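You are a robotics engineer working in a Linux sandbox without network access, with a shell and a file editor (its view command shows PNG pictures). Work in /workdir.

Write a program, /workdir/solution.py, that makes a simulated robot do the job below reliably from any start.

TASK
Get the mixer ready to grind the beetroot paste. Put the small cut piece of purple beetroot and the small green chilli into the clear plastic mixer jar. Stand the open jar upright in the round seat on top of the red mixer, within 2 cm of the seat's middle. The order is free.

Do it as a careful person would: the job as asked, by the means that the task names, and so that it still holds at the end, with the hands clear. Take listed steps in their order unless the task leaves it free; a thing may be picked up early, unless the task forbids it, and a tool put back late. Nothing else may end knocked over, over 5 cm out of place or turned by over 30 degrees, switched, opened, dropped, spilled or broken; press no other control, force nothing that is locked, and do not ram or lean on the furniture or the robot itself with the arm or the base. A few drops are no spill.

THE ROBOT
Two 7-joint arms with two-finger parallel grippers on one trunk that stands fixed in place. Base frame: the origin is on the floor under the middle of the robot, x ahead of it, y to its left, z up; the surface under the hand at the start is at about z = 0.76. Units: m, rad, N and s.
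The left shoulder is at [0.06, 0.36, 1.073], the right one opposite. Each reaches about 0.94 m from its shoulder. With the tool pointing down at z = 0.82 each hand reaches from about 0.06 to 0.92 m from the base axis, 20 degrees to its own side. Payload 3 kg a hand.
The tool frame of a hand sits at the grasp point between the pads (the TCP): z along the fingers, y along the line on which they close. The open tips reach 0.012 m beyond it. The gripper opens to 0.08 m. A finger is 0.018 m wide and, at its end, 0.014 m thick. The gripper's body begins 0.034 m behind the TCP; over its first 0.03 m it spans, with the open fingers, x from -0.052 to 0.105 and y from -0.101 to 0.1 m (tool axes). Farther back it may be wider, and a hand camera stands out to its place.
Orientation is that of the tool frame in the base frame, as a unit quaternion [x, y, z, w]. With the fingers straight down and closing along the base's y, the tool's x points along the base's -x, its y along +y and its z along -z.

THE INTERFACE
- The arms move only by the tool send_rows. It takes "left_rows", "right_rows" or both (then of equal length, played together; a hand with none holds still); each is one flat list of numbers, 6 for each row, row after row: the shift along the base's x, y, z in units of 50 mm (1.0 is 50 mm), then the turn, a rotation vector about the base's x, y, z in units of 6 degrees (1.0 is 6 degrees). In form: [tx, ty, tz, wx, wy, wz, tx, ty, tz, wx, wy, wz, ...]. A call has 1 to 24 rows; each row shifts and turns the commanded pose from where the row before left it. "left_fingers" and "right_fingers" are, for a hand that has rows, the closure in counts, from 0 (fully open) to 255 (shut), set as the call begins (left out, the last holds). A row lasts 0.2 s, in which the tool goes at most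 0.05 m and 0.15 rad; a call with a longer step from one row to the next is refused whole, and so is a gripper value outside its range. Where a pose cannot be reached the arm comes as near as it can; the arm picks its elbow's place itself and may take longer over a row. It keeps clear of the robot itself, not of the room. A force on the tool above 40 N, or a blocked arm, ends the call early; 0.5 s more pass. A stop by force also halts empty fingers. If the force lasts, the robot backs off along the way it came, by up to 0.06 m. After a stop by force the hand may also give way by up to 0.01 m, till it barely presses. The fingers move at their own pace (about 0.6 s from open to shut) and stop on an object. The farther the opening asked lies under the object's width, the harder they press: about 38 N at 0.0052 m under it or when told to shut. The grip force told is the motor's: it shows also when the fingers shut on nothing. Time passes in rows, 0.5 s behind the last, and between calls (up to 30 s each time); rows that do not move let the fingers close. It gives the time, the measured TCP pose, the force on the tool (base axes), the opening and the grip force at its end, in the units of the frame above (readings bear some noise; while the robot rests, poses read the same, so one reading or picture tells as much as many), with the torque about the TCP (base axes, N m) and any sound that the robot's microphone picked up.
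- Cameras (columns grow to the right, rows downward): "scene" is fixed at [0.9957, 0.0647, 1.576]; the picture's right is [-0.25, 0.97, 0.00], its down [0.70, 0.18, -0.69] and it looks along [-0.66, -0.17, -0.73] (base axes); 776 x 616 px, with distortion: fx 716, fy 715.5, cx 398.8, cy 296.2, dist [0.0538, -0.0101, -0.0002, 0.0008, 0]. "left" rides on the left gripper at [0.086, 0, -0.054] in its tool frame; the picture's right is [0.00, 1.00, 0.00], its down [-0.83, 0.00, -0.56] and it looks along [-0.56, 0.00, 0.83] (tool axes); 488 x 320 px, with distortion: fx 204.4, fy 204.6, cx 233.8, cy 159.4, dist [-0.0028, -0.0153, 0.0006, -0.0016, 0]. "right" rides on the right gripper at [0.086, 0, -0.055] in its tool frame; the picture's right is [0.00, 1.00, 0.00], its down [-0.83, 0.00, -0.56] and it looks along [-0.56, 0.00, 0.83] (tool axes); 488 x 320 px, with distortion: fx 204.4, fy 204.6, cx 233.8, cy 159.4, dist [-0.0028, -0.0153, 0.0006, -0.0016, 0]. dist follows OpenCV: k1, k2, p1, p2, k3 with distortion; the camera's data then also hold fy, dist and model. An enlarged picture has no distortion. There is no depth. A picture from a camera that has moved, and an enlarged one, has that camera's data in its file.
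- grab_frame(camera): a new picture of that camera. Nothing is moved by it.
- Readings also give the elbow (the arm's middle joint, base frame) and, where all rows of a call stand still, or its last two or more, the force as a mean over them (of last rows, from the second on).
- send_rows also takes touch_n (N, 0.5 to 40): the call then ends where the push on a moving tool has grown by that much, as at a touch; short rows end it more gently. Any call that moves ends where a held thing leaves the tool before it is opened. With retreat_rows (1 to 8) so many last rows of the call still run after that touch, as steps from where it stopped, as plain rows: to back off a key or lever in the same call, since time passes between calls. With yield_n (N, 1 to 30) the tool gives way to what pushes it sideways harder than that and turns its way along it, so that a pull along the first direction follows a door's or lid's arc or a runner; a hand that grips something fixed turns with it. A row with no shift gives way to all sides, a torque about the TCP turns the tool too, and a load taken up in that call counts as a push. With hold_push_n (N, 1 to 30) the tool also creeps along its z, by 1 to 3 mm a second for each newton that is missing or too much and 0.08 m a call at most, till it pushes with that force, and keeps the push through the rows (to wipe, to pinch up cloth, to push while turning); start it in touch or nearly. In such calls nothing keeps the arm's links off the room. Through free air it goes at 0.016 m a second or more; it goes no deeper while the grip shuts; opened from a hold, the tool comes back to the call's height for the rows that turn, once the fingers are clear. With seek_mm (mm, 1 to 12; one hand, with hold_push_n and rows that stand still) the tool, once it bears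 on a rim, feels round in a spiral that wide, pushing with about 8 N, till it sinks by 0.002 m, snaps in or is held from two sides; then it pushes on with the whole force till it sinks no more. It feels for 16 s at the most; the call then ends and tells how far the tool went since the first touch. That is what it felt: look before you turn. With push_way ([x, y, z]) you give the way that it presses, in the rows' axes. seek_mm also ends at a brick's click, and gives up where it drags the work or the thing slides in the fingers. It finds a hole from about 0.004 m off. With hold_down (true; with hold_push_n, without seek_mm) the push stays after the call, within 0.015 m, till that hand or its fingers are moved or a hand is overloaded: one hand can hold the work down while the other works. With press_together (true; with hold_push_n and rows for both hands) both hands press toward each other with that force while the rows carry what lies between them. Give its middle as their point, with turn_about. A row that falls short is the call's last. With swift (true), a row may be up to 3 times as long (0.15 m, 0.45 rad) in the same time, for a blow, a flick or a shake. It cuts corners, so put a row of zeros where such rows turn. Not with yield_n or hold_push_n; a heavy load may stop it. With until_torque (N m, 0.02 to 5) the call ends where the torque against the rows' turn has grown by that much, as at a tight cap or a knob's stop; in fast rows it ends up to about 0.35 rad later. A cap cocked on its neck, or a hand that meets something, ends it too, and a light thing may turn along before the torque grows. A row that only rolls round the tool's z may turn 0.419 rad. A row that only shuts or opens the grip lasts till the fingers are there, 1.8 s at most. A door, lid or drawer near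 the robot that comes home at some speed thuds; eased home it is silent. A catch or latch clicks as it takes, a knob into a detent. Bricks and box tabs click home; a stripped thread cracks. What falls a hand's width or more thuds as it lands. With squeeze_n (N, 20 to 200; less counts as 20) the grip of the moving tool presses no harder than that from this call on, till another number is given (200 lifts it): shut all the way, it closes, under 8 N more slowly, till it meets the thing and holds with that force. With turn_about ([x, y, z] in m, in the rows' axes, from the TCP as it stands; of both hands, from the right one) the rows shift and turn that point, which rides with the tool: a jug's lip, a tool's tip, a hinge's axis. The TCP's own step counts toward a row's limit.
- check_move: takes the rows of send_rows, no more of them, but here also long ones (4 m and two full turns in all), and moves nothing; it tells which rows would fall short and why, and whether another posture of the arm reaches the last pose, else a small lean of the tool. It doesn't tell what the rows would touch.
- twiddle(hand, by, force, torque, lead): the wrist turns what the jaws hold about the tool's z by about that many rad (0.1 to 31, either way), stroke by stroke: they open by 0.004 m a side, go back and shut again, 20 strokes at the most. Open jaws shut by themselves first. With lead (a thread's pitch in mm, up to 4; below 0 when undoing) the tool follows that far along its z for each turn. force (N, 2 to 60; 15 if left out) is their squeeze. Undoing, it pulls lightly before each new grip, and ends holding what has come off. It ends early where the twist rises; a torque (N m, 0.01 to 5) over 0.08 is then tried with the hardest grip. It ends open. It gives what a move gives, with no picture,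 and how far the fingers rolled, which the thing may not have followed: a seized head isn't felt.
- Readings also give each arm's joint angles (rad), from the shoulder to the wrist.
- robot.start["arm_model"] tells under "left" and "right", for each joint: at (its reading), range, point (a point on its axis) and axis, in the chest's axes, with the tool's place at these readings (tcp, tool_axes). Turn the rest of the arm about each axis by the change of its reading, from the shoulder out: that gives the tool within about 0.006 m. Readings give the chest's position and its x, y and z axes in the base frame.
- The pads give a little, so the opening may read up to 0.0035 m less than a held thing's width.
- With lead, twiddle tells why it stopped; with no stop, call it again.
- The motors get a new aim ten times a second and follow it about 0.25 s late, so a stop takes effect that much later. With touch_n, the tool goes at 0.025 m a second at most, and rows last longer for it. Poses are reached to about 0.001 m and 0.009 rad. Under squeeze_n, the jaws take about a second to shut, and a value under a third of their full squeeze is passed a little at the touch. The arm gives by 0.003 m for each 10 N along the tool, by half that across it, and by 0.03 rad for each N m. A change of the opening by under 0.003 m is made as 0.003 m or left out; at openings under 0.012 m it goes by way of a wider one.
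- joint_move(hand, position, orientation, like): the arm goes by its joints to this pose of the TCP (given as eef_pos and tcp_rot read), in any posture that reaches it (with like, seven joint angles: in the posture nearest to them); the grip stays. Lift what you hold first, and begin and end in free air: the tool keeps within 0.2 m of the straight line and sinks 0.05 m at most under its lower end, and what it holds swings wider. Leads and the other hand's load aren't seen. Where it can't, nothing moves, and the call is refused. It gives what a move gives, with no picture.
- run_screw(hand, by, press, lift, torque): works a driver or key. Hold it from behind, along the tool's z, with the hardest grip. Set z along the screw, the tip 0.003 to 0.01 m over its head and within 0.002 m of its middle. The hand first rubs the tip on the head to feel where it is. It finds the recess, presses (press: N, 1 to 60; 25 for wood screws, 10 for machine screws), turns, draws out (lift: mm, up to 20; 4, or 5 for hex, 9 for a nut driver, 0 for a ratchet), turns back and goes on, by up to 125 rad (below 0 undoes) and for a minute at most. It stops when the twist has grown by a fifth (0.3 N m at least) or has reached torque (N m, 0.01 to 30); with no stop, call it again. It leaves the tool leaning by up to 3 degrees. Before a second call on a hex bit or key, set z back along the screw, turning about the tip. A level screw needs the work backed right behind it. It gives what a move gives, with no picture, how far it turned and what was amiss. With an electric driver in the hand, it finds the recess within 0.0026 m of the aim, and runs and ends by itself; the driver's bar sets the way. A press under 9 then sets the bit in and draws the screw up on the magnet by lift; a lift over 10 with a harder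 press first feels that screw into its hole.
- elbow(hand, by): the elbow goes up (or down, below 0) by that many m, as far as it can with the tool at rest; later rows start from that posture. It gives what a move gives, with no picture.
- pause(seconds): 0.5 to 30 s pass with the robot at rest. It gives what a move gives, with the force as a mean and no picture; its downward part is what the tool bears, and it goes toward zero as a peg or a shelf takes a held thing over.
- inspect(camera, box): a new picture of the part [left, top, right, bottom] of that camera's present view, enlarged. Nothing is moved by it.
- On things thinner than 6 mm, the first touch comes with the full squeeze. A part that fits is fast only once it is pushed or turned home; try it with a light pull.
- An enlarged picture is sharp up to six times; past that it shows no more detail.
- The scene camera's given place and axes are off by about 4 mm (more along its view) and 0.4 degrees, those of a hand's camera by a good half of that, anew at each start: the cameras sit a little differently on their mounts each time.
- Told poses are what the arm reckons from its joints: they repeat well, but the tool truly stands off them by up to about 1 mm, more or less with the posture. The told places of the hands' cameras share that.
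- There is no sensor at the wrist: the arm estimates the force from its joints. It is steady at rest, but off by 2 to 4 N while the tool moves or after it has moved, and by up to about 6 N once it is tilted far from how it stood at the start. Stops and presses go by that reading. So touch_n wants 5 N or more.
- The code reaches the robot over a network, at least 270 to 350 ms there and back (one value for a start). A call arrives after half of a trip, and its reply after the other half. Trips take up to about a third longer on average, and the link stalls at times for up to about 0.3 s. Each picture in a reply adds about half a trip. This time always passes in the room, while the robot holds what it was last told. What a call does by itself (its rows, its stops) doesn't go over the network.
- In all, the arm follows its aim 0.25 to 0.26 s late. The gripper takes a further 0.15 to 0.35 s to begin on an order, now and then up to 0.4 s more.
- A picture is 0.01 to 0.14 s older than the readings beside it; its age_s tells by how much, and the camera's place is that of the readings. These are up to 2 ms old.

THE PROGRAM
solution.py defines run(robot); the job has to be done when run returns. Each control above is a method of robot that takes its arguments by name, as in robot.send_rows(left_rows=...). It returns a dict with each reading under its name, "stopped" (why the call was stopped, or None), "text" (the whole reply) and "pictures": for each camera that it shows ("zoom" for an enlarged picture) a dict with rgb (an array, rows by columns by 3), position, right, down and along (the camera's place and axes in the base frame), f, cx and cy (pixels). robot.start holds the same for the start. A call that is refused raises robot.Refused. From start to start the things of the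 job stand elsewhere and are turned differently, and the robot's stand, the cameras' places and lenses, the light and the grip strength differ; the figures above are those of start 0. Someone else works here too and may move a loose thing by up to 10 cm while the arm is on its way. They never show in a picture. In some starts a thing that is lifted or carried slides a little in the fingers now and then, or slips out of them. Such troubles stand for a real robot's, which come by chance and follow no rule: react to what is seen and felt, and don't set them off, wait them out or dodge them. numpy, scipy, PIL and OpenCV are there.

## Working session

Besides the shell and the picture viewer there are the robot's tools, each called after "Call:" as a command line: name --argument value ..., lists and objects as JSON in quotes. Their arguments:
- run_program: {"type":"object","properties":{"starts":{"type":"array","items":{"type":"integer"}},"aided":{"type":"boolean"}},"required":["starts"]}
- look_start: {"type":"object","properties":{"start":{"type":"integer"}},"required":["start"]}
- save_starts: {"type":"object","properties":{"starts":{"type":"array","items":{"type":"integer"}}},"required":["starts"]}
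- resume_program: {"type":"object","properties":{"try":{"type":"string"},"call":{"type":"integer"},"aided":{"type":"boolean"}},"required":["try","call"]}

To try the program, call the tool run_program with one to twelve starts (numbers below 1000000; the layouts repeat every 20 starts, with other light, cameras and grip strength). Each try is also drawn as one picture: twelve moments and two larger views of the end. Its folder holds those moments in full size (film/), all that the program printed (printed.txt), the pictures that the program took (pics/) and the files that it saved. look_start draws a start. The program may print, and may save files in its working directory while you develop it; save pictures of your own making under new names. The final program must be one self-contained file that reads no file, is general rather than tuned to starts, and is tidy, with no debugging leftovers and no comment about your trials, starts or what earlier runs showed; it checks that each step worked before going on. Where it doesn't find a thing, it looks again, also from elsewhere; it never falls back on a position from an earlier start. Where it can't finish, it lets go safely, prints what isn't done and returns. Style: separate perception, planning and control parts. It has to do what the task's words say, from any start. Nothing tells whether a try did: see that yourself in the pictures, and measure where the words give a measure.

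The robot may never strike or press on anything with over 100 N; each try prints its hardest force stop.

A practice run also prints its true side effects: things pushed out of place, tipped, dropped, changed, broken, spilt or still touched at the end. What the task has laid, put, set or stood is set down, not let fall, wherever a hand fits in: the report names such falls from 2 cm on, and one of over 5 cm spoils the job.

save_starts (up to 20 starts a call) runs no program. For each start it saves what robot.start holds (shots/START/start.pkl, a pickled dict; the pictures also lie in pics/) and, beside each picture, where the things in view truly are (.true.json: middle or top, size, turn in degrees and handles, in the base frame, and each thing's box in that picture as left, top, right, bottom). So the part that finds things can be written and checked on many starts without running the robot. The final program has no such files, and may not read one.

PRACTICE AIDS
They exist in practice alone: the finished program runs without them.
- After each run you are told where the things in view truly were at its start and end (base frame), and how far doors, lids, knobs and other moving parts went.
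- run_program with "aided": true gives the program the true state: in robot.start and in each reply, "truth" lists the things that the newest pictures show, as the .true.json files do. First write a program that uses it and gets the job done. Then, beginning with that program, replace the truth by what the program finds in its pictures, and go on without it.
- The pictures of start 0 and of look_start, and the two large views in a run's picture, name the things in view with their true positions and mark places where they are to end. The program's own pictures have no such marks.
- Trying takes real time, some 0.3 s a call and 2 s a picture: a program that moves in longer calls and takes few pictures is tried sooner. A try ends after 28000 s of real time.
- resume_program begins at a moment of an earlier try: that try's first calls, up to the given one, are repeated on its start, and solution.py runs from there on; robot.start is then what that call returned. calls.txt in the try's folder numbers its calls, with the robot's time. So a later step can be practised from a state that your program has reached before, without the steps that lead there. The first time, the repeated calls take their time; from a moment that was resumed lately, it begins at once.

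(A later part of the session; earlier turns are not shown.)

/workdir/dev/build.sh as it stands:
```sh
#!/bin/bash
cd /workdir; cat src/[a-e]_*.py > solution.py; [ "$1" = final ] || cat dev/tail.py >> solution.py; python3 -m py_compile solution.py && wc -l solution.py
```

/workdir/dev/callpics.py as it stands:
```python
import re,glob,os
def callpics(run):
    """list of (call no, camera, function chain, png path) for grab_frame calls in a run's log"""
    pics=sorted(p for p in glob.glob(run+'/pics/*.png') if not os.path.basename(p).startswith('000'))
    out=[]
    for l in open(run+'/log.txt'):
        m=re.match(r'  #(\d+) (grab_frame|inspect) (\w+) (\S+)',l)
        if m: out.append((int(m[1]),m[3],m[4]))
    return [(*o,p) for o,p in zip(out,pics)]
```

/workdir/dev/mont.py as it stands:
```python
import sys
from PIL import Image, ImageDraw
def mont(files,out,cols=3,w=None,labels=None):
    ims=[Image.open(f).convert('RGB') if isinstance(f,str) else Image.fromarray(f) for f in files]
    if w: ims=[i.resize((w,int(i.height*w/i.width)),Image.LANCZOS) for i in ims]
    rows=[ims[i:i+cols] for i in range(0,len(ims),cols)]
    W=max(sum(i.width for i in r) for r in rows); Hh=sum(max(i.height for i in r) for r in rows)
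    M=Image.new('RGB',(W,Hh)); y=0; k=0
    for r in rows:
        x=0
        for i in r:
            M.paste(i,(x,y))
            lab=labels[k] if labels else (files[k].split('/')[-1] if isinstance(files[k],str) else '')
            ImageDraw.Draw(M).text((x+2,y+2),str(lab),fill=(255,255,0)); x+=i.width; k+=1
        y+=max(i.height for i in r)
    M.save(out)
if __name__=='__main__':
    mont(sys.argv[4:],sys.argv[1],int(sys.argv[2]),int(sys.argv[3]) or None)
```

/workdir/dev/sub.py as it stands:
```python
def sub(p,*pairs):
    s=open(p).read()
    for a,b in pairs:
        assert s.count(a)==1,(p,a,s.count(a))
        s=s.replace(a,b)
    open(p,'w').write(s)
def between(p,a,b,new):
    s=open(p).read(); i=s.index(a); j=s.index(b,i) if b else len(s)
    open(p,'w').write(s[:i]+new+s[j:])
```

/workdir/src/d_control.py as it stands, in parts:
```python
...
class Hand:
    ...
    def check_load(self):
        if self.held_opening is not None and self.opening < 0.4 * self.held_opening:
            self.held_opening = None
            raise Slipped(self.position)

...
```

Call:
run_program --starts '[12,13,14,15,16,17,18,19]'

```text
start 12: the program ran to its end; ended at 214 s after 120 calls; force stops 0; side effects: none; picture: runs/007_start12/film.png
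truly, at the start (base frame, m): beetroot piece middle [0.58, 0.15, 0.772], turned 90.0 degrees; mixer jar middle [0.405, -0.084, 0.802], turned 169.0 degrees; green chilli middle [0.582, 0.11, 0.768], turned 93.0 degrees; mixer seat top [0.703, -0.287, 0.91], turned 64.0 degrees; mixer drive coupling middle [0.703, -0.287, 0.907], turned to 0.0 degrees (shut 0.0, open 360.0); steel spoon middle [0.784, 0.329, 0.953], turned 92.0 degrees; mixer safety pin middle [0.724, -0.297, 0.909], slid to -0.0 (shut 0.0, open 0.004); banana leaf middle [0.709, 0.403, 0.95], its own corners [[0.77, 0.301, 0.954], [0.752, 0.514, 0.955], [0.648, 0.505, 0.959], [0.666, 0.292, 0.958]], 100% lying open; white plate middle [0.735, 0.403, 0.944], turned 90.0 degrees; mixer knob middle [0.651, -0.262, 0.839], turned to 0.0 degrees (shut 0.0, open 60.0); canister lid middle [0.61, -0.15, 0.832], turned 90.0 degrees; mini mixer middle [0.703, -0.287, 0.845], turned 64.0 degrees; small steel plate middle [0.58, 0.12, 0.769], turned 90.0 degrees; ribbed muddler middle [0.857, -0.005, 0.842], turned 90.0 degrees; steel canister middle [0.61, -0.15, 0.797], turned 90.0 degrees; big burner knob middle [0.56, 0.403, 0.843], turned to 0.0 degrees (shut 0.0, open 160.0)
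truly, at the end (base frame, m): beetroot piece middle [0.704, -0.286, 0.938], turned -2.0 degrees; mixer jar middle [0.705, -0.287, 0.953], turned 170.0 degrees; green chilli middle [0.711, -0.314, 0.927], turned 12.0 degrees; mixer seat top [0.703, -0.287, 0.91], turned 64.0 degrees; big burner knob middle [0.56, 0.403, 0.843], turned to 0.0 degrees (shut 0.0, open 160.0); batter tub middle [0.4, 0.45, 0.813], turned 90.0 degrees; banana leaf middle [0.709, 0.403, 0.95], its own corners [[0.77, 0.301, 0.954], [0.752, 0.514, 0.955], [0.648, 0.505, 0.959], [0.666, 0.292, 0.958]], 100% lying open; mixer plug middle [0.355, -0.29, 0.794], turned 90.0 degrees; white plate middle [0.735, 0.403, 0.944], turned 90.0 degrees; mixer rotor middle [0.705, -0.287, 0.927], turned to -0.0 degrees (shut 0.0, open 360.0); mixer jar lid middle [0.4, 0.25, 0.781], turned 90.0 degrees; mixer knob middle [0.651, -0.262, 0.839], turned to 0.0 degrees (shut 0.0, open 60.0); steel spoon middle [0.784, 0.329, 0.953], turned 92.0 degrees; mixer cord middle [0.515, -0.23, 0.769]; mini mixer middle [0.703, -0.287, 0.845], turned 64.0 degrees; canister lid middle [0.61, -0.15, 0.832], turned 90.0 degrees
truly, parts that move: mixer drive coupling turns from 0 (shut) to 360 (open) degrees: 0 at the start, 0 to 0 on the way, 0 at the end; mixer safety pin slides from 0 (shut) to 4 (open) mm: -0 at the start, -0 to 2.4 on the way, 2.4 at the end; mixer knob turns from 0 (shut) to 60 (open) degrees: 0 at the start, 0 to 0 on the way, 0 at the end; big burner knob turns from 0 (shut) to 160 (open) degrees: 0 at the start, 0 to 0 on the way, 0 at the end; mixer rotor turns from 0 (shut) to 360 (open) degrees: 0 at the start, 0 to 0 on the way, -0 at the end
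green chilli: it has moved; looking again
Done: the jar stands in the mixer's seat with the beetroot and the chilli in it

start 13: the program ran to its end; ended at 205 s after 111 calls; force stops 0; side effects: none; picture: runs/007_start13/film.png
truly, at the start (base frame, m): beetroot piece middle [0.58, 0.15, 0.772], turned 90.0 degrees; mixer jar middle [0.336, 0.022, 0.802], turned -106.0 degrees; green chilli middle [0.582, 0.11, 0.768], turned 93.0 degrees; mixer seat top [0.753, -0.317, 0.912], turned -73.0 degrees; banana leaf middle [0.709, 0.403, 0.95], its own corners [[0.77, 0.301, 0.954], [0.752, 0.514, 0.955], [0.648, 0.505, 0.959], [0.666, 0.292, 0.958]], 100% lying open; white plate middle [0.735, 0.403, 0.944], turned 90.0 degrees; steel spoon middle [0.784, 0.329, 0.953], turned 92.0 degrees; big burner knob middle [0.56, 0.403, 0.843], turned to 0.0 degrees (shut 0.0, open 160.0); mixer safety pin middle [0.731, -0.324, 0.91], slid to -0.0 (shut 0.0, open 0.004); canister lid middle [0.61, -0.15, 0.832], turned 90.0 degrees; mixer drive coupling middle [0.753, -0.317, 0.908], turned to 0.0 degrees (shut 0.0, open 360.0); mixer plug middle [0.355, -0.29, 0.794], turned 90.0 degrees; mixer jar lid middle [0.4, 0.25, 0.781], turned 90.0 degrees; small steel plate middle [0.58, 0.12, 0.769], turned 90.0 degrees; steel canister middle [0.61, -0.15, 0.797], turned 90.0 degrees; beetroot idli middle [0.764, 0.574, 0.91]
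truly, at the end (base frame, m): beetroot piece middle [0.755, -0.322, 0.941], turned -2.0 degrees; mixer jar middle [0.756, -0.323, 0.956], turned -108.0 degrees; green chilli middle [0.765, -0.346, 0.928], turned 18.0 degrees; mixer seat top [0.754, -0.322, 0.913], turned -72.0 degrees; big burner knob middle [0.56, 0.403, 0.843], turned to 0.0 degrees (shut 0.0, open 160.0); batter tub middle [0.4, 0.45, 0.813], turned 90.0 degrees; banana leaf middle [0.709, 0.403, 0.95], its own corners [[0.77, 0.301, 0.954], [0.752, 0.514, 0.955], [0.648, 0.505, 0.959], [0.666, 0.292, 0.958]], 100% lying open; mixer plug middle [0.355, -0.29, 0.794], turned 90.0 degrees; white plate middle [0.735, 0.403, 0.944], turned 90.0 degrees; mixer jar lid middle [0.4, 0.25, 0.781], turned 90.0 degrees; mixer rotor middle [0.755, -0.321, 0.929], turned to -0.1 degrees (shut 0.0, open 360.0); steel spoon middle [0.784, 0.329, 0.953], turned 92.0 degrees; mixer cord middle [0.604, -0.274, 0.774]; canister lid middle [0.61, -0.15, 0.832], turned 90.0 degrees
truly, parts that move: big burner knob turns from 0 (shut) to 160 (open) degrees: 0 at the start, 0 to 0 on the way, 0 at the end; mixer safety pin slides from 0 (shut) to 4 (open) mm: -0 at the start, -0 to 2.4 on the way, 2.4 at the end; mixer drive coupling turns from 0 (shut) to 360 (open) degrees: 0 at the start, 0 to 0 on the way, 0 at the end; mixer rotor turns from 0 (shut) to 360 (open) degrees: 0 at the start, -0.1 to 0 on the way, -0.1 at the end; mixer knob turns from 0 (shut) to 60 (open) degrees: 0 at the start, 0 to 0 on the way, 0 at the end
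Done: the jar stands in the mixer's seat with the beetroot and the chilli in it

start 14: the program ran to its end; ended at 203 s after 110 calls; force stops 0; side effects: none; picture: runs/007_start14/film.png
truly, at the start (base frame, m): beetroot piece middle [0.68, 0.15, 0.772], turned 90.0 degrees; mixer jar middle [0.488, -0.024, 0.802], turned -163.0 degrees; green chilli middle [0.682, 0.111, 0.768], turned 93.0 degrees; mixer seat top [0.769, -0.296, 0.91], turned 155.0 degrees; mixer jar lid middle [0.5, 0.25, 0.781], turned 90.0 degrees; big burner knob middle [0.66, 0.403, 0.843], turned to 0.0 degrees (shut 0.0, open 160.0); mixer safety pin middle [0.779, -0.275, 0.909], slid to -0.0 (shut 0.0, open 0.004); mixer drive coupling middle [0.769, -0.296, 0.907], turned to 0.0 degrees (shut 0.0, open 360.0); banana leaf middle [0.809, 0.403, 0.95], its own corners [[0.87, 0.302, 0.954], [0.852, 0.514, 0.955], [0.748, 0.505, 0.959], [0.766, 0.292, 0.958]], 100% lying open; batter tub middle [0.5, 0.45, 0.813], turned 90.0 degrees; canister lid middle [0.71, -0.15, 0.832], turned 90.0 degrees; white plate middle [0.835, 0.403, 0.944], turned 90.0 degrees; steel spoon middle [0.884, 0.329, 0.953], turned 92.0 degrees; mixer plug middle [0.455, -0.29, 0.794], turned 90.0 degrees; mini mixer middle [0.769, -0.296, 0.845], turned 155.0 degrees; small steel plate middle [0.68, 0.12, 0.769], turned 90.0 degrees
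truly, at the end (base frame, m): beetroot piece middle [0.773, -0.312, 0.931], turned 7.0 degrees; mixer jar middle [0.771, -0.296, 0.953], turned -163.0 degrees; green chilli middle [0.776, -0.323, 0.928], turned 8.0 degrees; mixer seat top [0.769, -0.296, 0.91], turned 155.0 degrees; batter tub middle [0.5, 0.45, 0.813], turned 90.0 degrees; mixer plug middle [0.455, -0.29, 0.794], turned 90.0 degrees; big burner knob middle [0.66, 0.403, 0.843], turned to 0.0 degrees (shut 0.0, open 160.0); mixer jar lid middle [0.5, 0.25, 0.781], turned 90.0 degrees; mixer rotor middle [0.771, -0.296, 0.927], turned to -0.0 degrees (shut 0.0, open 360.0); banana leaf middle [0.809, 0.403, 0.95], its own corners [[0.87, 0.302, 0.954], [0.852, 0.514, 0.955], [0.748, 0.505, 0.959], [0.766, 0.292, 0.958]], 100% lying open; mixer cord middle [0.631, -0.312, 0.769]; mixer knob middle [0.745, -0.348, 0.839], turned to 0.0 degrees (shut 0.0, open 60.0)
truly, parts that move: big burner knob turns from 0 (shut) to 160 (open) degrees: 0 at the start, 0 to 0 on the way, 0 at the end; mixer safety pin slides from 0 (shut) to 4 (open) mm: -0 at the start, -0 to 2.4 on the way, 2.4 at the end; mixer drive coupling turns from 0 (shut) to 360 (open) degrees: 0 at the start, 0 to 0 on the way, 0 at the end; mixer knob turns from 0 (shut) to 60 (open) degrees: 0 at the start, 0 to 0 on the way, 0 at the end; mixer rotor turns from 0 (shut) to 360 (open) degrees: 0 at the start, 0 to 0 on the way, -0 at the end
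Done: the jar stands in the mixer's seat with the beetroot and the chilli in it

start 15: the program ran to its end; ended at 230 s after 135 calls; force stops 0; side effects: none; picture: runs/007_start15/film.png
truly, at the start (base frame, m): beetroot piece middle [0.58, 0.1, 0.772], turned 90.0 degrees; mixer jar middle [0.336, -0.044, 0.802], turned -79.0 degrees; green chilli middle [0.582, 0.06, 0.768], turned 93.0 degrees; mixer seat top [0.703, -0.334, 0.91], turned 53.0 degrees; banana leaf middle [0.709, 0.353, 0.95], its own corners [[0.77, 0.251, 0.954], [0.752, 0.464, 0.955], [0.648, 0.455, 0.959], [0.666, 0.242, 0.958]], 100% lying open; mixer drive coupling middle [0.703, -0.334, 0.907], turned to 0.0 degrees (shut 0.0, open 360.0); steel spoon middle [0.784, 0.279, 0.953], turned 92.0 degrees; white plate middle [0.735, 0.353, 0.944], turned 90.0 degrees; mixer safety pin middle [0.722, -0.347, 0.909], slid to -0.0 (shut 0.0, open 0.004); big burner knob middle [0.56, 0.353, 0.843], turned to 0.0 degrees (shut 0.0, open 160.0); small steel plate middle [0.58, 0.07, 0.769], turned 90.0 degrees; mixer jar lid middle [0.4, 0.2, 0.781], turned 90.0 degrees; canister lid middle [0.61, -0.2, 0.832], turned 90.0 degrees; mixer knob middle [0.657, -0.299, 0.839], turned to 0.0 degrees (shut 0.0, open 60.0); mini mixer middle [0.703, -0.334, 0.845], turned 53.0 degrees; steel canister middle [0.61, -0.2, 0.797], turned 90.0 degrees
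truly, at the end (base frame, m): beetroot piece middle [0.714, -0.332, 0.935], turned 5.0 degrees; mixer jar middle [0.704, -0.333, 0.953], turned -79.0 degrees; green chilli middle [0.726, -0.322, 0.927], turned -75.0 degrees; mixer seat top [0.703, -0.334, 0.91], turned 53.0 degrees; big burner knob middle [0.56, 0.353, 0.843], turned to 0.0 degrees (shut 0.0, open 160.0); batter tub middle [0.4, 0.4, 0.813], turned 90.0 degrees; banana leaf middle [0.709, 0.353, 0.95], its own corners [[0.77, 0.251, 0.954], [0.752, 0.464, 0.955], [0.648, 0.455, 0.959], [0.666, 0.242, 0.958]], 100% lying open; mixer plug middle [0.355, -0.34, 0.794], turned 90.0 degrees; mixer rotor middle [0.704, -0.333, 0.927], turned to -0.1 degrees (shut 0.0, open 360.0); white plate middle [0.735, 0.353, 0.944], turned 90.0 degrees; mixer knob middle [0.657, -0.299, 0.839], turned to 0.0 degrees (shut 0.0, open 60.0); mixer cord middle [0.518, -0.274, 0.769]; mixer jar lid middle [0.4, 0.2, 0.781], turned 90.0 degrees; canister lid middle [0.61, -0.2, 0.832], turned 90.0 degrees; mini mixer middle [0.703, -0.334, 0.845], turned 53.0 degrees; steel spoon middle [0.784, 0.279, 0.953], turned 92.0 degrees
truly, parts that move: mixer drive coupling turns from 0 (shut) to 360 (open) degrees: 0 at the start, 0 to 0 on the way, 0 at the end; mixer safety pin slides from 0 (shut) to 4 (open) mm: -0 at the start, -0 to 2.4 on the way, 2.4 at the end; big burner knob turns from 0 (shut) to 160 (open) degrees: 0 at the start, 0 to 0 on the way, 0 at the end; mixer knob turns from 0 (shut) to 60 (open) degrees: 0 at the start, 0 to 0 on the way, 0 at the end; mixer rotor turns from 0 (shut) to 360 (open) degrees: 0 at the start, -0.1 to 0 on the way, -0.1 at the end
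mixer jar: the right hand was stopped: stopped in row 6 (right hand): the held thing left the tool; the commanded pose is now the measured one
while clearing the right hand: the load slipped out of the fingers
Done: the jar stands in the mixer's seat with the beetroot and the chilli in it

start 16: the program ran to its end; ended at 203 s after 108 calls; force stops 0; side effects: none; picture: runs/007_start16/film.png
truly, at the start (base frame, m): beetroot piece middle [0.63, 0.2, 0.772], turned 90.0 degrees; mixer jar middle [0.449, 0.121, 0.802], turned -57.0 degrees; green chilli middle [0.632, 0.161, 0.768], turned 93.0 degrees; mixer seat top [0.559, -0.228, 0.91], turned -122.0 degrees; mixer drive coupling middle [0.559, -0.228, 0.907], turned to 0.0 degrees (shut 0.0, open 360.0); mixer safety pin middle [0.54, -0.216, 0.909], slid to -0.0 (shut 0.0, open 0.004); mixer knob middle [0.608, -0.259, 0.839], turned to 0.0 degrees (shut 0.0, open 60.0); mini mixer middle [0.559, -0.228, 0.845], turned -122.0 degrees; banana leaf middle [0.759, 0.453, 0.95], its own corners [[0.82, 0.351, 0.954], [0.802, 0.564, 0.955], [0.698, 0.555, 0.959], [0.716, 0.342, 0.958]], 100% lying open; canister lid middle [0.66, -0.1, 0.832], turned 90.0 degrees; white plate middle [0.785, 0.453, 0.944], turned 90.0 degrees; big burner knob middle [0.61, 0.453, 0.843], turned to 0.0 degrees (shut 0.0, open 160.0); steel spoon middle [0.834, 0.379, 0.953], turned 92.0 degrees; steel canister middle [0.66, -0.1, 0.797], turned 90.0 degrees; mixer cord middle [0.551, -0.337, 0.792]; batter tub middle [0.45, 0.5, 0.813], turned 90.0 degrees
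truly, at the end (base frame, m): beetroot piece middle [0.567, -0.224, 0.937], turned -6.0 degrees; mixer jar middle [0.56, -0.227, 0.953], turned -58.0 degrees; green chilli middle [0.58, -0.229, 0.943], turned -5.0 degrees; mixer seat top [0.559, -0.228, 0.91], turned -122.0 degrees; mixer rotor middle [0.56, -0.227, 0.927], turned to -0.2 degrees (shut 0.0, open 360.0); batter tub middle [0.45, 0.5, 0.813], turned 90.0 degrees; big burner knob middle [0.61, 0.453, 0.843], turned to 0.0 degrees (shut 0.0, open 160.0); mixer jar lid middle [0.45, 0.3, 0.781], turned 90.0 degrees; mixer cord middle [0.551, -0.337, 0.792]; mixer plug middle [0.405, -0.24, 0.794], turned 90.0 degrees; mini mixer middle [0.559, -0.228, 0.845], turned -122.0 degrees; mixer knob middle [0.608, -0.259, 0.839], turned to 0.0 degrees (shut 0.0, open 60.0); banana leaf middle [0.759, 0.453, 0.95], its own corners [[0.82, 0.351, 0.954], [0.802, 0.564, 0.955], [0.698, 0.555, 0.959], [0.716, 0.342, 0.958]], 100% lying open; white plate middle [0.785, 0.453, 0.944], turned 90.0 degrees
truly, parts that move: mixer drive coupling turns from 0 (shut) to 360 (open) degrees: 0 at the start, 0 to 0 on the way, 0 at the end; mixer safety pin slides from 0 (shut) to 4 (open) mm: -0 at the start, -0 to 2.4 on the way, 2.4 at the end; mixer knob turns from 0 (shut) to 60 (open) degrees: 0 at the start, 0 to 0 on the way, 0 at the end; big burner knob turns from 0 (shut) to 160 (open) degrees: 0 at the start, 0 to 0 on the way, 0 at the end; mixer rotor turns from 0 (shut) to 360 (open) degrees: 0 at the start, -0.2 to 0 on the way, -0.2 at the end
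Done: the jar stands in the mixer's seat with the beetroot and the chilli in it

start 17: the program ran to its end; ended at 201 s after 112 calls; force stops 0; side effects: none; picture: runs/007_start17/film.png
truly, at the start (base frame, m): beetroot piece middle [0.68, 0.1, 0.772], turned 90.0 degrees; mixer jar middle [0.565, -0.101, 0.802], turned 10.0 degrees; green chilli middle [0.682, 0.061, 0.768], turned 93.0 degrees; mixer seat top [0.821, -0.331, 0.91], turned 92.0 degrees; banana leaf middle [0.809, 0.353, 0.95], its own corners [[0.87, 0.252, 0.954], [0.852, 0.464, 0.955], [0.748, 0.455, 0.959], [0.766, 0.242, 0.958]], 100% lying open; big burner knob middle [0.66, 0.353, 0.843], turned to 0.0 degrees (shut 0.0, open 160.0); white plate middle [0.835, 0.353, 0.944], turned 90.0 degrees; steel spoon middle [0.884, 0.279, 0.953], turned 92.0 degrees; mixer jar lid middle [0.5, 0.2, 0.781], turned 90.0 degrees; mixer plug middle [0.455, -0.34, 0.794], turned 90.0 degrees; canister lid middle [0.71, -0.2, 0.832], turned 90.0 degrees; small steel plate middle [0.68, 0.07, 0.769], turned 90.0 degrees; batter tub middle [0.5, 0.4, 0.813], turned 90.0 degrees; mixer rotor middle [0.565, -0.101, 0.776], turned to 0.0 degrees (shut 0.0, open 360.0); mixer cord middle [0.623, -0.297, 0.769]
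truly, at the end (base frame, m): beetroot piece middle [0.822, -0.347, 0.931], turned -2.0 degrees; mixer jar middle [0.823, -0.331, 0.953], turned 10.0 degrees; green chilli middle [0.824, -0.358, 0.928], turned 3.0 degrees; mixer seat top [0.821, -0.331, 0.91], turned 92.0 degrees; batter tub middle [0.5, 0.4, 0.813], turned 90.0 degrees; mixer plug middle [0.455, -0.34, 0.794], turned 90.0 degrees; big burner knob middle [0.66, 0.353, 0.843], turned to 0.0 degrees (shut 0.0, open 160.0); mixer jar lid middle [0.5, 0.2, 0.781], turned 90.0 degrees; banana leaf middle [0.809, 0.353, 0.95], its own corners [[0.87, 0.252, 0.954], [0.852, 0.464, 0.955], [0.748, 0.455, 0.959], [0.766, 0.242, 0.958]], 100% lying open; mixer cord middle [0.623, -0.297, 0.769]
truly, parts that move: big burner knob turns from 0 (shut) to 160 (open) degrees: 0 at the start, 0 to 0 on the way, 0 at the end; mixer rotor turns from 0 (shut) to 360 (open) degrees: 0 at the start, 0 to 0 on the way, -0 at the end; mixer knob turns from 0 (shut) to 60 (open) degrees: 0 at the start, 0 to 0 on the way, 0 at the end; mixer drive coupling turns from 0 (shut) to 360 (open) degrees: 0 at the start, 0 to 0 on the way, 0 at the end; mixer safety pin slides from 0 (shut) to 4 (open) mm: -0 at the start, -0 to 2.4 on the way, 2.4 at the end
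Done: the jar stands in the mixer's seat with the beetroot and the chilli in it

start 18: the program ran to its end; ended at 211 s after 118 calls; force stops 0; side effects: none; picture: runs/007_start18/film.png
truly, at the start (base frame, m): beetroot piece middle [0.68, 0.2, 0.772], turned 90.0 degrees; mixer jar middle [0.475, 0.026, 0.802], turned 57.0 degrees; green chilli middle [0.682, 0.16, 0.768], turned 93.0 degrees; mixer seat top [0.573, -0.257, 0.91], turned -35.0 degrees; mixer drive coupling middle [0.573, -0.257, 0.907], turned to 0.0 degrees (shut 0.0, open 360.0); mixer safety pin middle [0.56, -0.276, 0.909], slid to -0.0 (shut 0.0, open 0.004); mixer jar lid middle [0.5, 0.3, 0.781], turned 90.0 degrees; mixer knob middle [0.606, -0.21, 0.839], turned to 0.0 degrees (shut 0.0, open 60.0); mini mixer middle [0.573, -0.257, 0.845], turned -35.0 degrees; canister lid middle [0.71, -0.1, 0.832], turned 90.0 degrees; mixer rotor middle [0.475, 0.026, 0.776], turned to 0.0 degrees (shut 0.0, open 360.0); big burner knob middle [0.66, 0.453, 0.843], turned to 0.0 degrees (shut 0.0, open 160.0); small steel plate middle [0.68, 0.17, 0.769], turned 90.0 degrees; batter tub middle [0.5, 0.5, 0.813], turned 90.0 degrees; mixer plug middle [0.455, -0.24, 0.794], turned 90.0 degrees; mixer cord middle [0.604, -0.148, 0.774]
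truly, at the end (base frame, m): beetroot piece middle [0.576, -0.255, 0.938], turned -1.0 degrees; mixer jar middle [0.574, -0.256, 0.953], turned 57.0 degrees; green chilli middle [0.574, -0.255, 0.948], turned -2.0 degrees; mixer seat top [0.573, -0.257, 0.91], turned -35.0 degrees; mixer rotor middle [0.574, -0.256, 0.927], turned to -0.0 degrees (shut 0.0, open 360.0); batter tub middle [0.5, 0.5, 0.813], turned 90.0 degrees; mini mixer middle [0.573, -0.257, 0.845], turned -35.0 degrees; big burner knob middle [0.66, 0.453, 0.843], turned to 0.0 degrees (shut 0.0, open 160.0); mixer plug middle [0.455, -0.24, 0.794], turned 90.0 degrees; mixer jar lid middle [0.5, 0.3, 0.781], turned 90.0 degrees; mixer knob middle [0.606, -0.21, 0.839], turned to 0.0 degrees (shut 0.0, open 60.0); banana leaf middle [0.809, 0.453, 0.95], its own corners [[0.871, 0.351, 0.954], [0.852, 0.564, 0.955], [0.748, 0.555, 0.959], [0.766, 0.342, 0.958]], 100% lying open
truly, parts that move: mixer drive coupling turns from 0 (shut) to 360 (open) degrees: 0 at the start, 0 to 0 on the way, 0 at the end; mixer safety pin slides from 0 (shut) to 4 (open) mm: -0 at the start, -0 to 2.4 on the way, 2.4 at the end; mixer knob turns from 0 (shut) to 60 (open) degrees: 0 at the start, 0 to 0 on the way, 0 at the end; mixer rotor turns from 0 (shut) to 360 (open) degrees: 0 at the start, 0 to 0 on the way, -0 at the end; big burner knob turns from 0 (shut) to 160 (open) degrees: 0 at the start, 0 to 0 on the way, 0 at the end
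green chilli: it has moved; looking again
Done: the jar stands in the mixer's seat with the beetroot and the chilli in it

start 19: the program ran to its end; ended at 208 s after 112 calls; force stops 0; side effects: none; picture: runs/007_start19/film.png
truly, at the start (base frame, m): beetroot piece middle [0.63, 0.15, 0.772], turned 90.0 degrees; mixer jar middle [0.418, -0.042, 0.802], turned -32.0 degrees; green chilli middle [0.632, 0.11, 0.768], turned 93.0 degrees; mixer seat top [0.813, -0.276, 0.91], turned 100.0 degrees; banana leaf middle [0.759, 0.403, 0.95], its own corners [[0.821, 0.301, 0.954], [0.802, 0.514, 0.955], [0.698, 0.505, 0.959], [0.716, 0.292, 0.958]], 100% lying open; mixer plug middle [0.405, -0.29, 0.794], turned 90.0 degrees; steel spoon middle [0.834, 0.328, 0.953], turned 92.0 degrees; canister lid middle [0.66, -0.15, 0.832], turned 90.0 degrees; white plate middle [0.785, 0.403, 0.944], turned 90.0 degrees; mixer drive coupling middle [0.813, -0.276, 0.907], turned to 0.0 degrees (shut 0.0, open 360.0); mixer cord middle [0.595, -0.259, 0.769]; mixer knob middle [0.756, -0.286, 0.839], turned to 0.0 degrees (shut 0.0, open 60.0); mixer safety pin middle [0.836, -0.272, 0.909], slid to -0.0 (shut 0.0, open 0.004); steel canister middle [0.66, -0.15, 0.797], turned 90.0 degrees; big burner knob middle [0.61, 0.403, 0.843], turned to 0.0 degrees (shut 0.0, open 160.0); mini mixer middle [0.813, -0.276, 0.845], turned 100.0 degrees
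truly, at the end (base frame, m): beetroot piece middle [0.814, -0.275, 0.938], turned -3.0 degrees; mixer jar middle [0.814, -0.276, 0.953], turned -32.0 degrees; green chilli middle [0.819, -0.299, 0.927], turned -6.0 degrees; mixer seat top [0.813, -0.276, 0.91], turned 100.0 degrees; batter tub middle [0.45, 0.45, 0.813], turned 90.0 degrees; big burner knob middle [0.61, 0.403, 0.843], turned to 0.0 degrees (shut 0.0, open 160.0); mixer plug middle [0.405, -0.29, 0.794], turned 90.0 degrees; banana leaf middle [0.759, 0.403, 0.95], its own corners [[0.821, 0.301, 0.954], [0.802, 0.514, 0.955], [0.698, 0.505, 0.959], [0.716, 0.292, 0.958]], 100% lying open; mixer jar lid middle [0.45, 0.25, 0.781], turned 90.0 degrees; white plate middle [0.785, 0.403, 0.944], turned 90.0 degrees; mixer cord middle [0.595, -0.259, 0.769]
truly, parts that move: mixer drive coupling turns from 0 (shut) to 360 (open) degrees: 0 at the start, 0 to 0 on the way, 0 at the end; mixer knob turns from 0 (shut) to 60 (open) degrees: 0 at the start, 0 to 0 on the way, 0 at the end; mixer safety pin slides from 0 (shut) to 4 (open) mm: -0 at the start, -0 to 2.4 on the way, 2.4 at the end; big burner knob turns from 0 (shut) to 160 (open) degrees: 0 at the start, 0 to 0 on the way, 0 at the end; mixer rotor turns from 0 (shut) to 360 (open) degrees: 0 at the start, 0 to 0 on the way, -0 at the end
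Done: the jar stands in the mixer's seat with the beetroot and the chilli in it
```

```bash
cd /workdir && grep -n -B8 -A45 "held thing left" runs/007_start15/log.txt | cut -c1-230 | head -70; grep -h "DBG\|lineup\|touch\|seat check" runs/007_start1[2-9]/log.txt | grep -v "^  #" | grep -v "seat check \[-0.[1-4]" | cut -c1-150
```

```text
99-  #92 grab_frame right _pick_jar/_hover_over_jar/look 
100-  #93 t163 r [0.3369, -0.0434, 0.8633] o0.0801 F[1.2, 1.7, -1.6] _pick_jar/_hover_over_jar/move  
101-  #94 grab_frame right _pick_jar/_hover_over_jar/look 
102-  #95 t164 r [0.3362, -0.0434, 0.8649] o0.0801 F[1.5, 2.4, -1.8] _pick_jar/_hover_over_jar/move  
103-  #96 grab_frame right _pick_jar/_hover_over_jar/look 
104-  #97 t168 r [0.3357, -0.0439, 0.8202] o0.0801 F[1.5, -0.4, 0.3] mount/_pick_jar/lower  
105-  #98 t170 r [0.3359, -0.0442, 0.8204] o0.0753 F[1.4, -0.4, 0.4] mount/_pick_jar/grip  
106-  #99 t171 r [0.3359, -0.0442, 0.8204] o0.0753 F[1.6, -0.3, 0.3] mount/_pick_jar/grip  
107:  #100 t173 r [0.3357, -0.0443, 0.9113] o0.051 F[1.7, 1.2, 0.1] travel/rise/move stopped in row 6 (right hand): the held thing left the tool; the commanded pose is now the 
108:mixer jar: the right hand was stopped: stopped in row 6 (right hand): the held thing left the tool; the commanded pose is now the measured one
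109-  #101 t174 r [0.3355, -0.0445, 0.8603] o0.0 F[1.4, 2.1, -0.6] put_back/travel/move  
110-while clearing the right hand: the load slipped out of the fingers
111-  #102 t176 r [0.3356, -0.0445, 0.8605] o0.0798 F[1.5, 2.1, -0.6] _run_code/mount/set_opening  
112-  #103 t178 r [0.3351, -0.0448, 0.929] o0.0798 F[2.7, 1.3, 0.0] examine/travel/move  
113-  #104 t179 r [0.3366, -0.043, 0.9276] o0.0798 F[2.2, 2.2, -0.4] examine/travel/move  
114-  #105 grab_frame right _search/examine/look 
115-  #106 grab_frame right mount/_look_into_jar/look 
116-seat check [-0.3703  0.289  -0.1497]
117-  #107 t181 r [0.3362, -0.0435, 1.0409] o0.0798 F[2.3, 2.0, -1.2] travel/rise/move  
118-  #108 t185 r [0.7036, -0.3328, 1.0395] o0.0798 F[2.2, 1.2, -0.7] examine/travel/move  
119-  #109 grab_frame right _search/examine/look 
120-  #110 t190 r [0.3319, -0.043, 1.0394] o0.0798 F[1.8, 0.5, 1.2] examine/travel/move  
121-  #111 grab_frame right _search/examine/look 
122-  #112 t192 r [0.3323, -0.0443, 0.9293] o0.0798 F[3.1, 0.6, 1.2] examine/travel/move  
123-  #113 grab_frame right _search/examine/look 
124-  #114 grab_frame right _pick_jar/_hover_over_jar/look 
125-  #115 t195 r [0.3335, -0.043, 0.8649] o0.0798 F[1.5, 0.9, 0.2] _pick_jar/_hover_over_jar/move  
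126-  #116 grab_frame right _pick_jar/_hover_over_jar/look 
127-  #117 t196 r [0.3323, -0.0438, 0.8639] o0.0798 F[1.6, 0.8, -0.3] _pick_jar/_hover_over_jar/move  
128-  #118 grab_frame right _pick_jar/_hover_over_jar/look 
129-  #119 t200 r [0.3322, -0.0441, 0.8205] o0.0798 F[0.7, 1.5, -0.5] mount/_pick_jar/lower  
130-  #120 t201 r [0.3324, -0.0442, 0.8206] o0.0753 F[0.1, 1.0, 2.7] mount/_pick_jar/grip  
131-  #121 t202 r [0.3324, -0.0441, 0.8206] o0.0753 F[0.1, 1.0, 2.8] mount/_pick_jar/grip  
132-  #122 t205 r [0.3322, -0.0438, 1.0251] o0.0753 F[1.2, 0.9, -2.3] travel/rise/move  
133-  #123 t211 r [0.7035, -0.3329, 1.0255] o0.0753 F[0.8, 3.1, -1.4] _set_into_seat/travel/move  
134-  #124 grab_frame right _set_into_seat/_line_up_over_seat/look 
135-lineup (array([-0.0003,  0.0007,  0.0484]), 0.62) (array([ 0.0007, -0.0012,  0.    ]), 1.0)
136-  #125 t212 r [0.7026, -0.3346, 1.0143] o0.0753 F[0.7, 1.4, -1.0] _set_into_seat/_line_up_over_seat/move  
137-  #126 grab_frame right _set_into_seat/_line_up_over_seat/look 
138-lineup (array([-0.0001,  0.0007,  0.0484]), 0.61) (array([ 0.    , -0.0001,  0.    ]), 1.0)
139-  #127 t216 r [0.7029, -0.3343, 0.9881] o0.0753 F[1.5, 1.7, -2.1] mount/_set_into_seat/lower  
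140-  #128 t219 r [0.7034, -0.3339, 0.9719] o0.0753 F[2.2, 1.4, 1.4] mount/_set_into_seat/lower stopped in row 11 (right hand): the force on the tool changed by as much as was asked; the 
141-touch 0.0005
142-  #129 t221 r [0.7034, -0.334, 0.9719] o0.0801 F[2.0, 1.3, 1.0] mount/_set_into_seat/set_opening  
143-  #130 t223 r [0.7028, -0.3342, 1.0226] o0.0801 F[1.6, 1.4, -0.1] mount/_set_into_seat/move  
144-  #131 t225 r [0.7026, -0.334, 1.0779] o0.0801 F[2.5, 1.8, 0.0] examine/travel/move  
145-  #132 t226 r [0.7038, -0.3342, 1.0782] o0.0801 F[2.2, 1.8, 0.6] examine/travel/move  
146-  #133 grab_frame right _search/examine/look 
147-  #134 grab_frame right mount/_look_into_jar/look 
148-seat check [0.     0.0005 0.001 ]
149-the jar stands in the mixer's seat
150-  #135 t230 r [0.4204, -0.4201, 1.1401] o0.0801 F[0.7, 1.8, -0.2] park/travel/move  
151-Done: the jar stands in the mixer's seat with the beetroot and the chilli in it
DBG offset left [0.0036, 0.002, -0.0027]
DBG join beetroot piece ([0.5818, 0.1506, 0.7755], 90) [0.65, 1.0]
DBG join green chilli ([0.5842, 0.1116, 0.7645], 94) [0.94, 0.97]
DBG join green chilli ([0.6229, 0.1201, 0.7666], 77) [1.0, 0.86]
DBG offset right [-0.0046, 0.0018, 0.0053]
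lineup (array([0.0018, 0.0001, 0.0469]), 0.59) (array([ 0.0009, -0.0011,  0.    ]), 0.97)
lineup (array([ 0.0018, -0.0006,  0.0475]), 0.66) (array([0., 0., 0.]), 1.0)
touch 0.0014
seat check [ 0.0014 -0.0001  0.0011]
DBG offset left [0.0006, -0.0012, 0.0004]
DBG join beetroot piece ([0.5796, 0.1487, 0.7761], 88) [0.7, 0.93]
DBG join green chilli ([0.5813, 0.1101, 0.7645], 93) [1.0, 0.96]
DBG offset right [0.0013, 0.0014, -0.0031]
lineup (array([-0.0001,  0.001 ,  0.0479]), 0.63) (array([ 0.0019, -0.0021,  0.    ]), 0.97)
lineup (array([0.0002, 0.0009, 0.0483]), 0.62) (array([-0.0002,  0.    ,  0.    ]), 0.97)
touch 0.0037
seat check [ 0.0037 -0.0078  0.0021]
DBG offset left [-0.0021, -0.0007, 0.002]
DBG join beetroot piece ([0.68, 0.1501, 0.775], 87) [0.71, 0.88]
DBG join green chilli ([0.6827, 0.1106, 0.7645], 94) [1.0, 0.96]
DBG offset right [0.0008, -0.0023, -0.0015]
lineup (array([ 0.0002, -0.0005,  0.0477]), 0.69) (array([ 0.0008, -0.0012,  0.    ]), 1.0)
lineup (array([ 0.0007, -0.0012,  0.0475]), 0.69) (array([ 0.0001, -0.0001,  0.    ]), 1.0)
touch 0.0013
seat check [0.0013 0.0001 0.001 ]
DBG offset left [-0.0012, 0.0008, -0.0003]
DBG join beetroot piece ([0.5822, 0.0986, 0.7787], 92) [0.51, 0.88]
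DBG join green chilli ([0.584, 0.059, 0.7649], 94) [0.96, 0.98]
DBG offset right [-0.0019, 0.0005, -0.0012]
lineup (array([-0.0003,  0.0007,  0.0484]), 0.62) (array([ 0.0007, -0.0012,  0.    ]), 1.0)
lineup (array([-0.0001,  0.0007,  0.0484]), 0.61) (array([ 0.    , -0.0001,  0.    ]), 1.0)
touch 0.0005
seat check [0.     0.0005 0.001 ]
DBG offset left [0.0011, 0.001, -0.0013]
DBG join beetroot piece ([0.6311, 0.1992, 0.7748], 99) [0.7, 0.95]
DBG join green chilli ([0.633, 0.1588, 0.7668], 94) [0.94, 0.97]
DBG offset right [-0.0032, -0.0003, 0.0009]
lineup (array([0.0007, 0.0001, 0.0483]), 0.73) (array([ 0.0006, -0.0007,  0.    ]), 1.0)
touch 0.0007
seat check [0.0006 0.0007 0.0008]
DBG offset left [0.0018, -0.0021, -0.0007]
DBG join beetroot piece ([0.6794, 0.0994, 0.776], 94) [0.9, 1.0]
DBG join green chilli ([0.6824, 0.0602, 0.7645], 93) [0.98, 0.98]
DBG offset right [-0.0012, 0.0002, 0.0053]
lineup (array([0.0006, 0.0006, 0.0478]), 0.67) (array([ 0.0006, -0.0007,  0.    ]), 1.0)
lineup (array([0.0005, 0.0005, 0.0483]), 0.63) (array([0.0001, 0.    , 0.    ]), 1.0)
touch 0.0009
seat check [ 0.0017 -0.      0.0011]
DBG offset left [-0.0002, 0.002, 0.002]
DBG join beetroot piece ([0.6819, 0.1997, 0.7783], 91) [0.75, 1.0]
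DBG join green chilli ([0.6841, 0.161, 0.7652], 95) [1.0, 0.97]
DBG join green chilli ([0.6934, 0.1319, 0.7675], 95) [0.99, 0.99]
DBG offset right [0.005, 0.001, -0.0029]
seat check [-0.098   0.2856 -0.1503]
lineup (array([ 0.0005, -0.0004,  0.0489]), 0.71) (array([ 0.0005, -0.0013,  0.    ]), 1.0)
touch -0.0001
seat check [0.0008 0.0017 0.001 ]
DBG offset left [-0.0025, 0.0019, 0.0002]
DBG join beetroot piece ([0.6313, 0.1479, 0.7775], 95) [0.57, 0.9]
DBG join green chilli ([0.6326, 0.108, 0.7718], 94) [0.99, 0.99]
DBG offset right [0.0001, 0.0001, 0.0019]
lineup (array([0.0015, 0.0007, 0.0473]), 0.63) (array([ 0.0008, -0.0011,  0.    ]), 0.97)
lineup (array([0.0006, 0.0004, 0.048 ]), 0.68) (array([ 0.0001, -0.0001,  0.    ]), 0.97)
touch 0.0004
seat check [ 0.0005 -0.0001  0.0012]
```

```bash
cd /workdir && python3 - <<'E'
import sys; sys.path.insert(0,'dev')
from sub import *
sub('src/d_control.py',("""        if self.held_opening is not None and self.opening < 0.4 * self.held_opening:
            self.held_opening = None
""","""        if self.held_opening is None:
            return
        if "left the tool" in (self.readings["stopped"] or "") or self.opening < 0.4 * self.held_opening:
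            self.held_opening = None
"""))
E
dev/build.sh; python3 - <<'E'
import sys; sys.path[:0]=['/workdir','/workdir/dev']
import os; os.chdir('/workdir')
from callpics import *
import mont
L=[x for x in callpics('runs/006_start13') if 315<x[0]<345]
for x in L: print(x)
mont.mont([x[3] for x in L if x[1]=='right'][:6],'out/m1.png',3,488)
E
```

```text
1196 solution.py
(316, 'right', '_search/examine/look', 'runs/006_start13/pics/345_right.png')
(317, 'scene', 'jar/_search/_guesses', 'runs/006_start13/pics/346_scene.png')
(318, 'right', '_search/_guesses/look', 'runs/006_start13/pics/347_right.png')
(321, 'scene', 'jar/_search/_guesses', 'runs/006_start13/pics/350_scene.png')
(322, 'right', '_search/_guesses/look', 'runs/006_start13/pics/351_right.png')
(324, 'scene', 'jar/_search/_guesses', 'runs/006_start13/pics/353_scene.png')
(325, 'right', '_search/_guesses/look', 'runs/006_start13/pics/354_right.png')
(327, 'scene', 'jar/_search/_guesses', 'runs/006_start13/pics/356_scene.png')
(328, 'right', '_search/_guesses/look', 'runs/006_start13/pics/357_right.png')
(330, 'scene', 'jar/_search/_guesses', 'runs/006_start13/pics/359_scene.png')
(331, 'right', '_search/_guesses/look', 'runs/006_start13/pics/360_right.png')
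(334, 'scene', 'jar/_search/_guesses', 'runs/006_start13/pics/363_scene.png')
(335, 'right', '_search/_guesses/look', 'runs/006_start13/pics/364_right.png')
(338, 'scene', 'jar/_search/_guesses', 'runs/006_start13/pics/367_scene.png')
(339, 'right', '_search/_guesses/look', 'runs/006_start13/pics/368_right.png')
(341, 'left', '_search/examine/look', 'runs/006_start13/pics/370_left.png')
(342, 'scene', 'jar/_search/_guesses', 'runs/006_start13/pics/371_scene.png')
(343, 'left', '_search/_guesses/look', 'runs/006_start13/pics/372_left.png')
```

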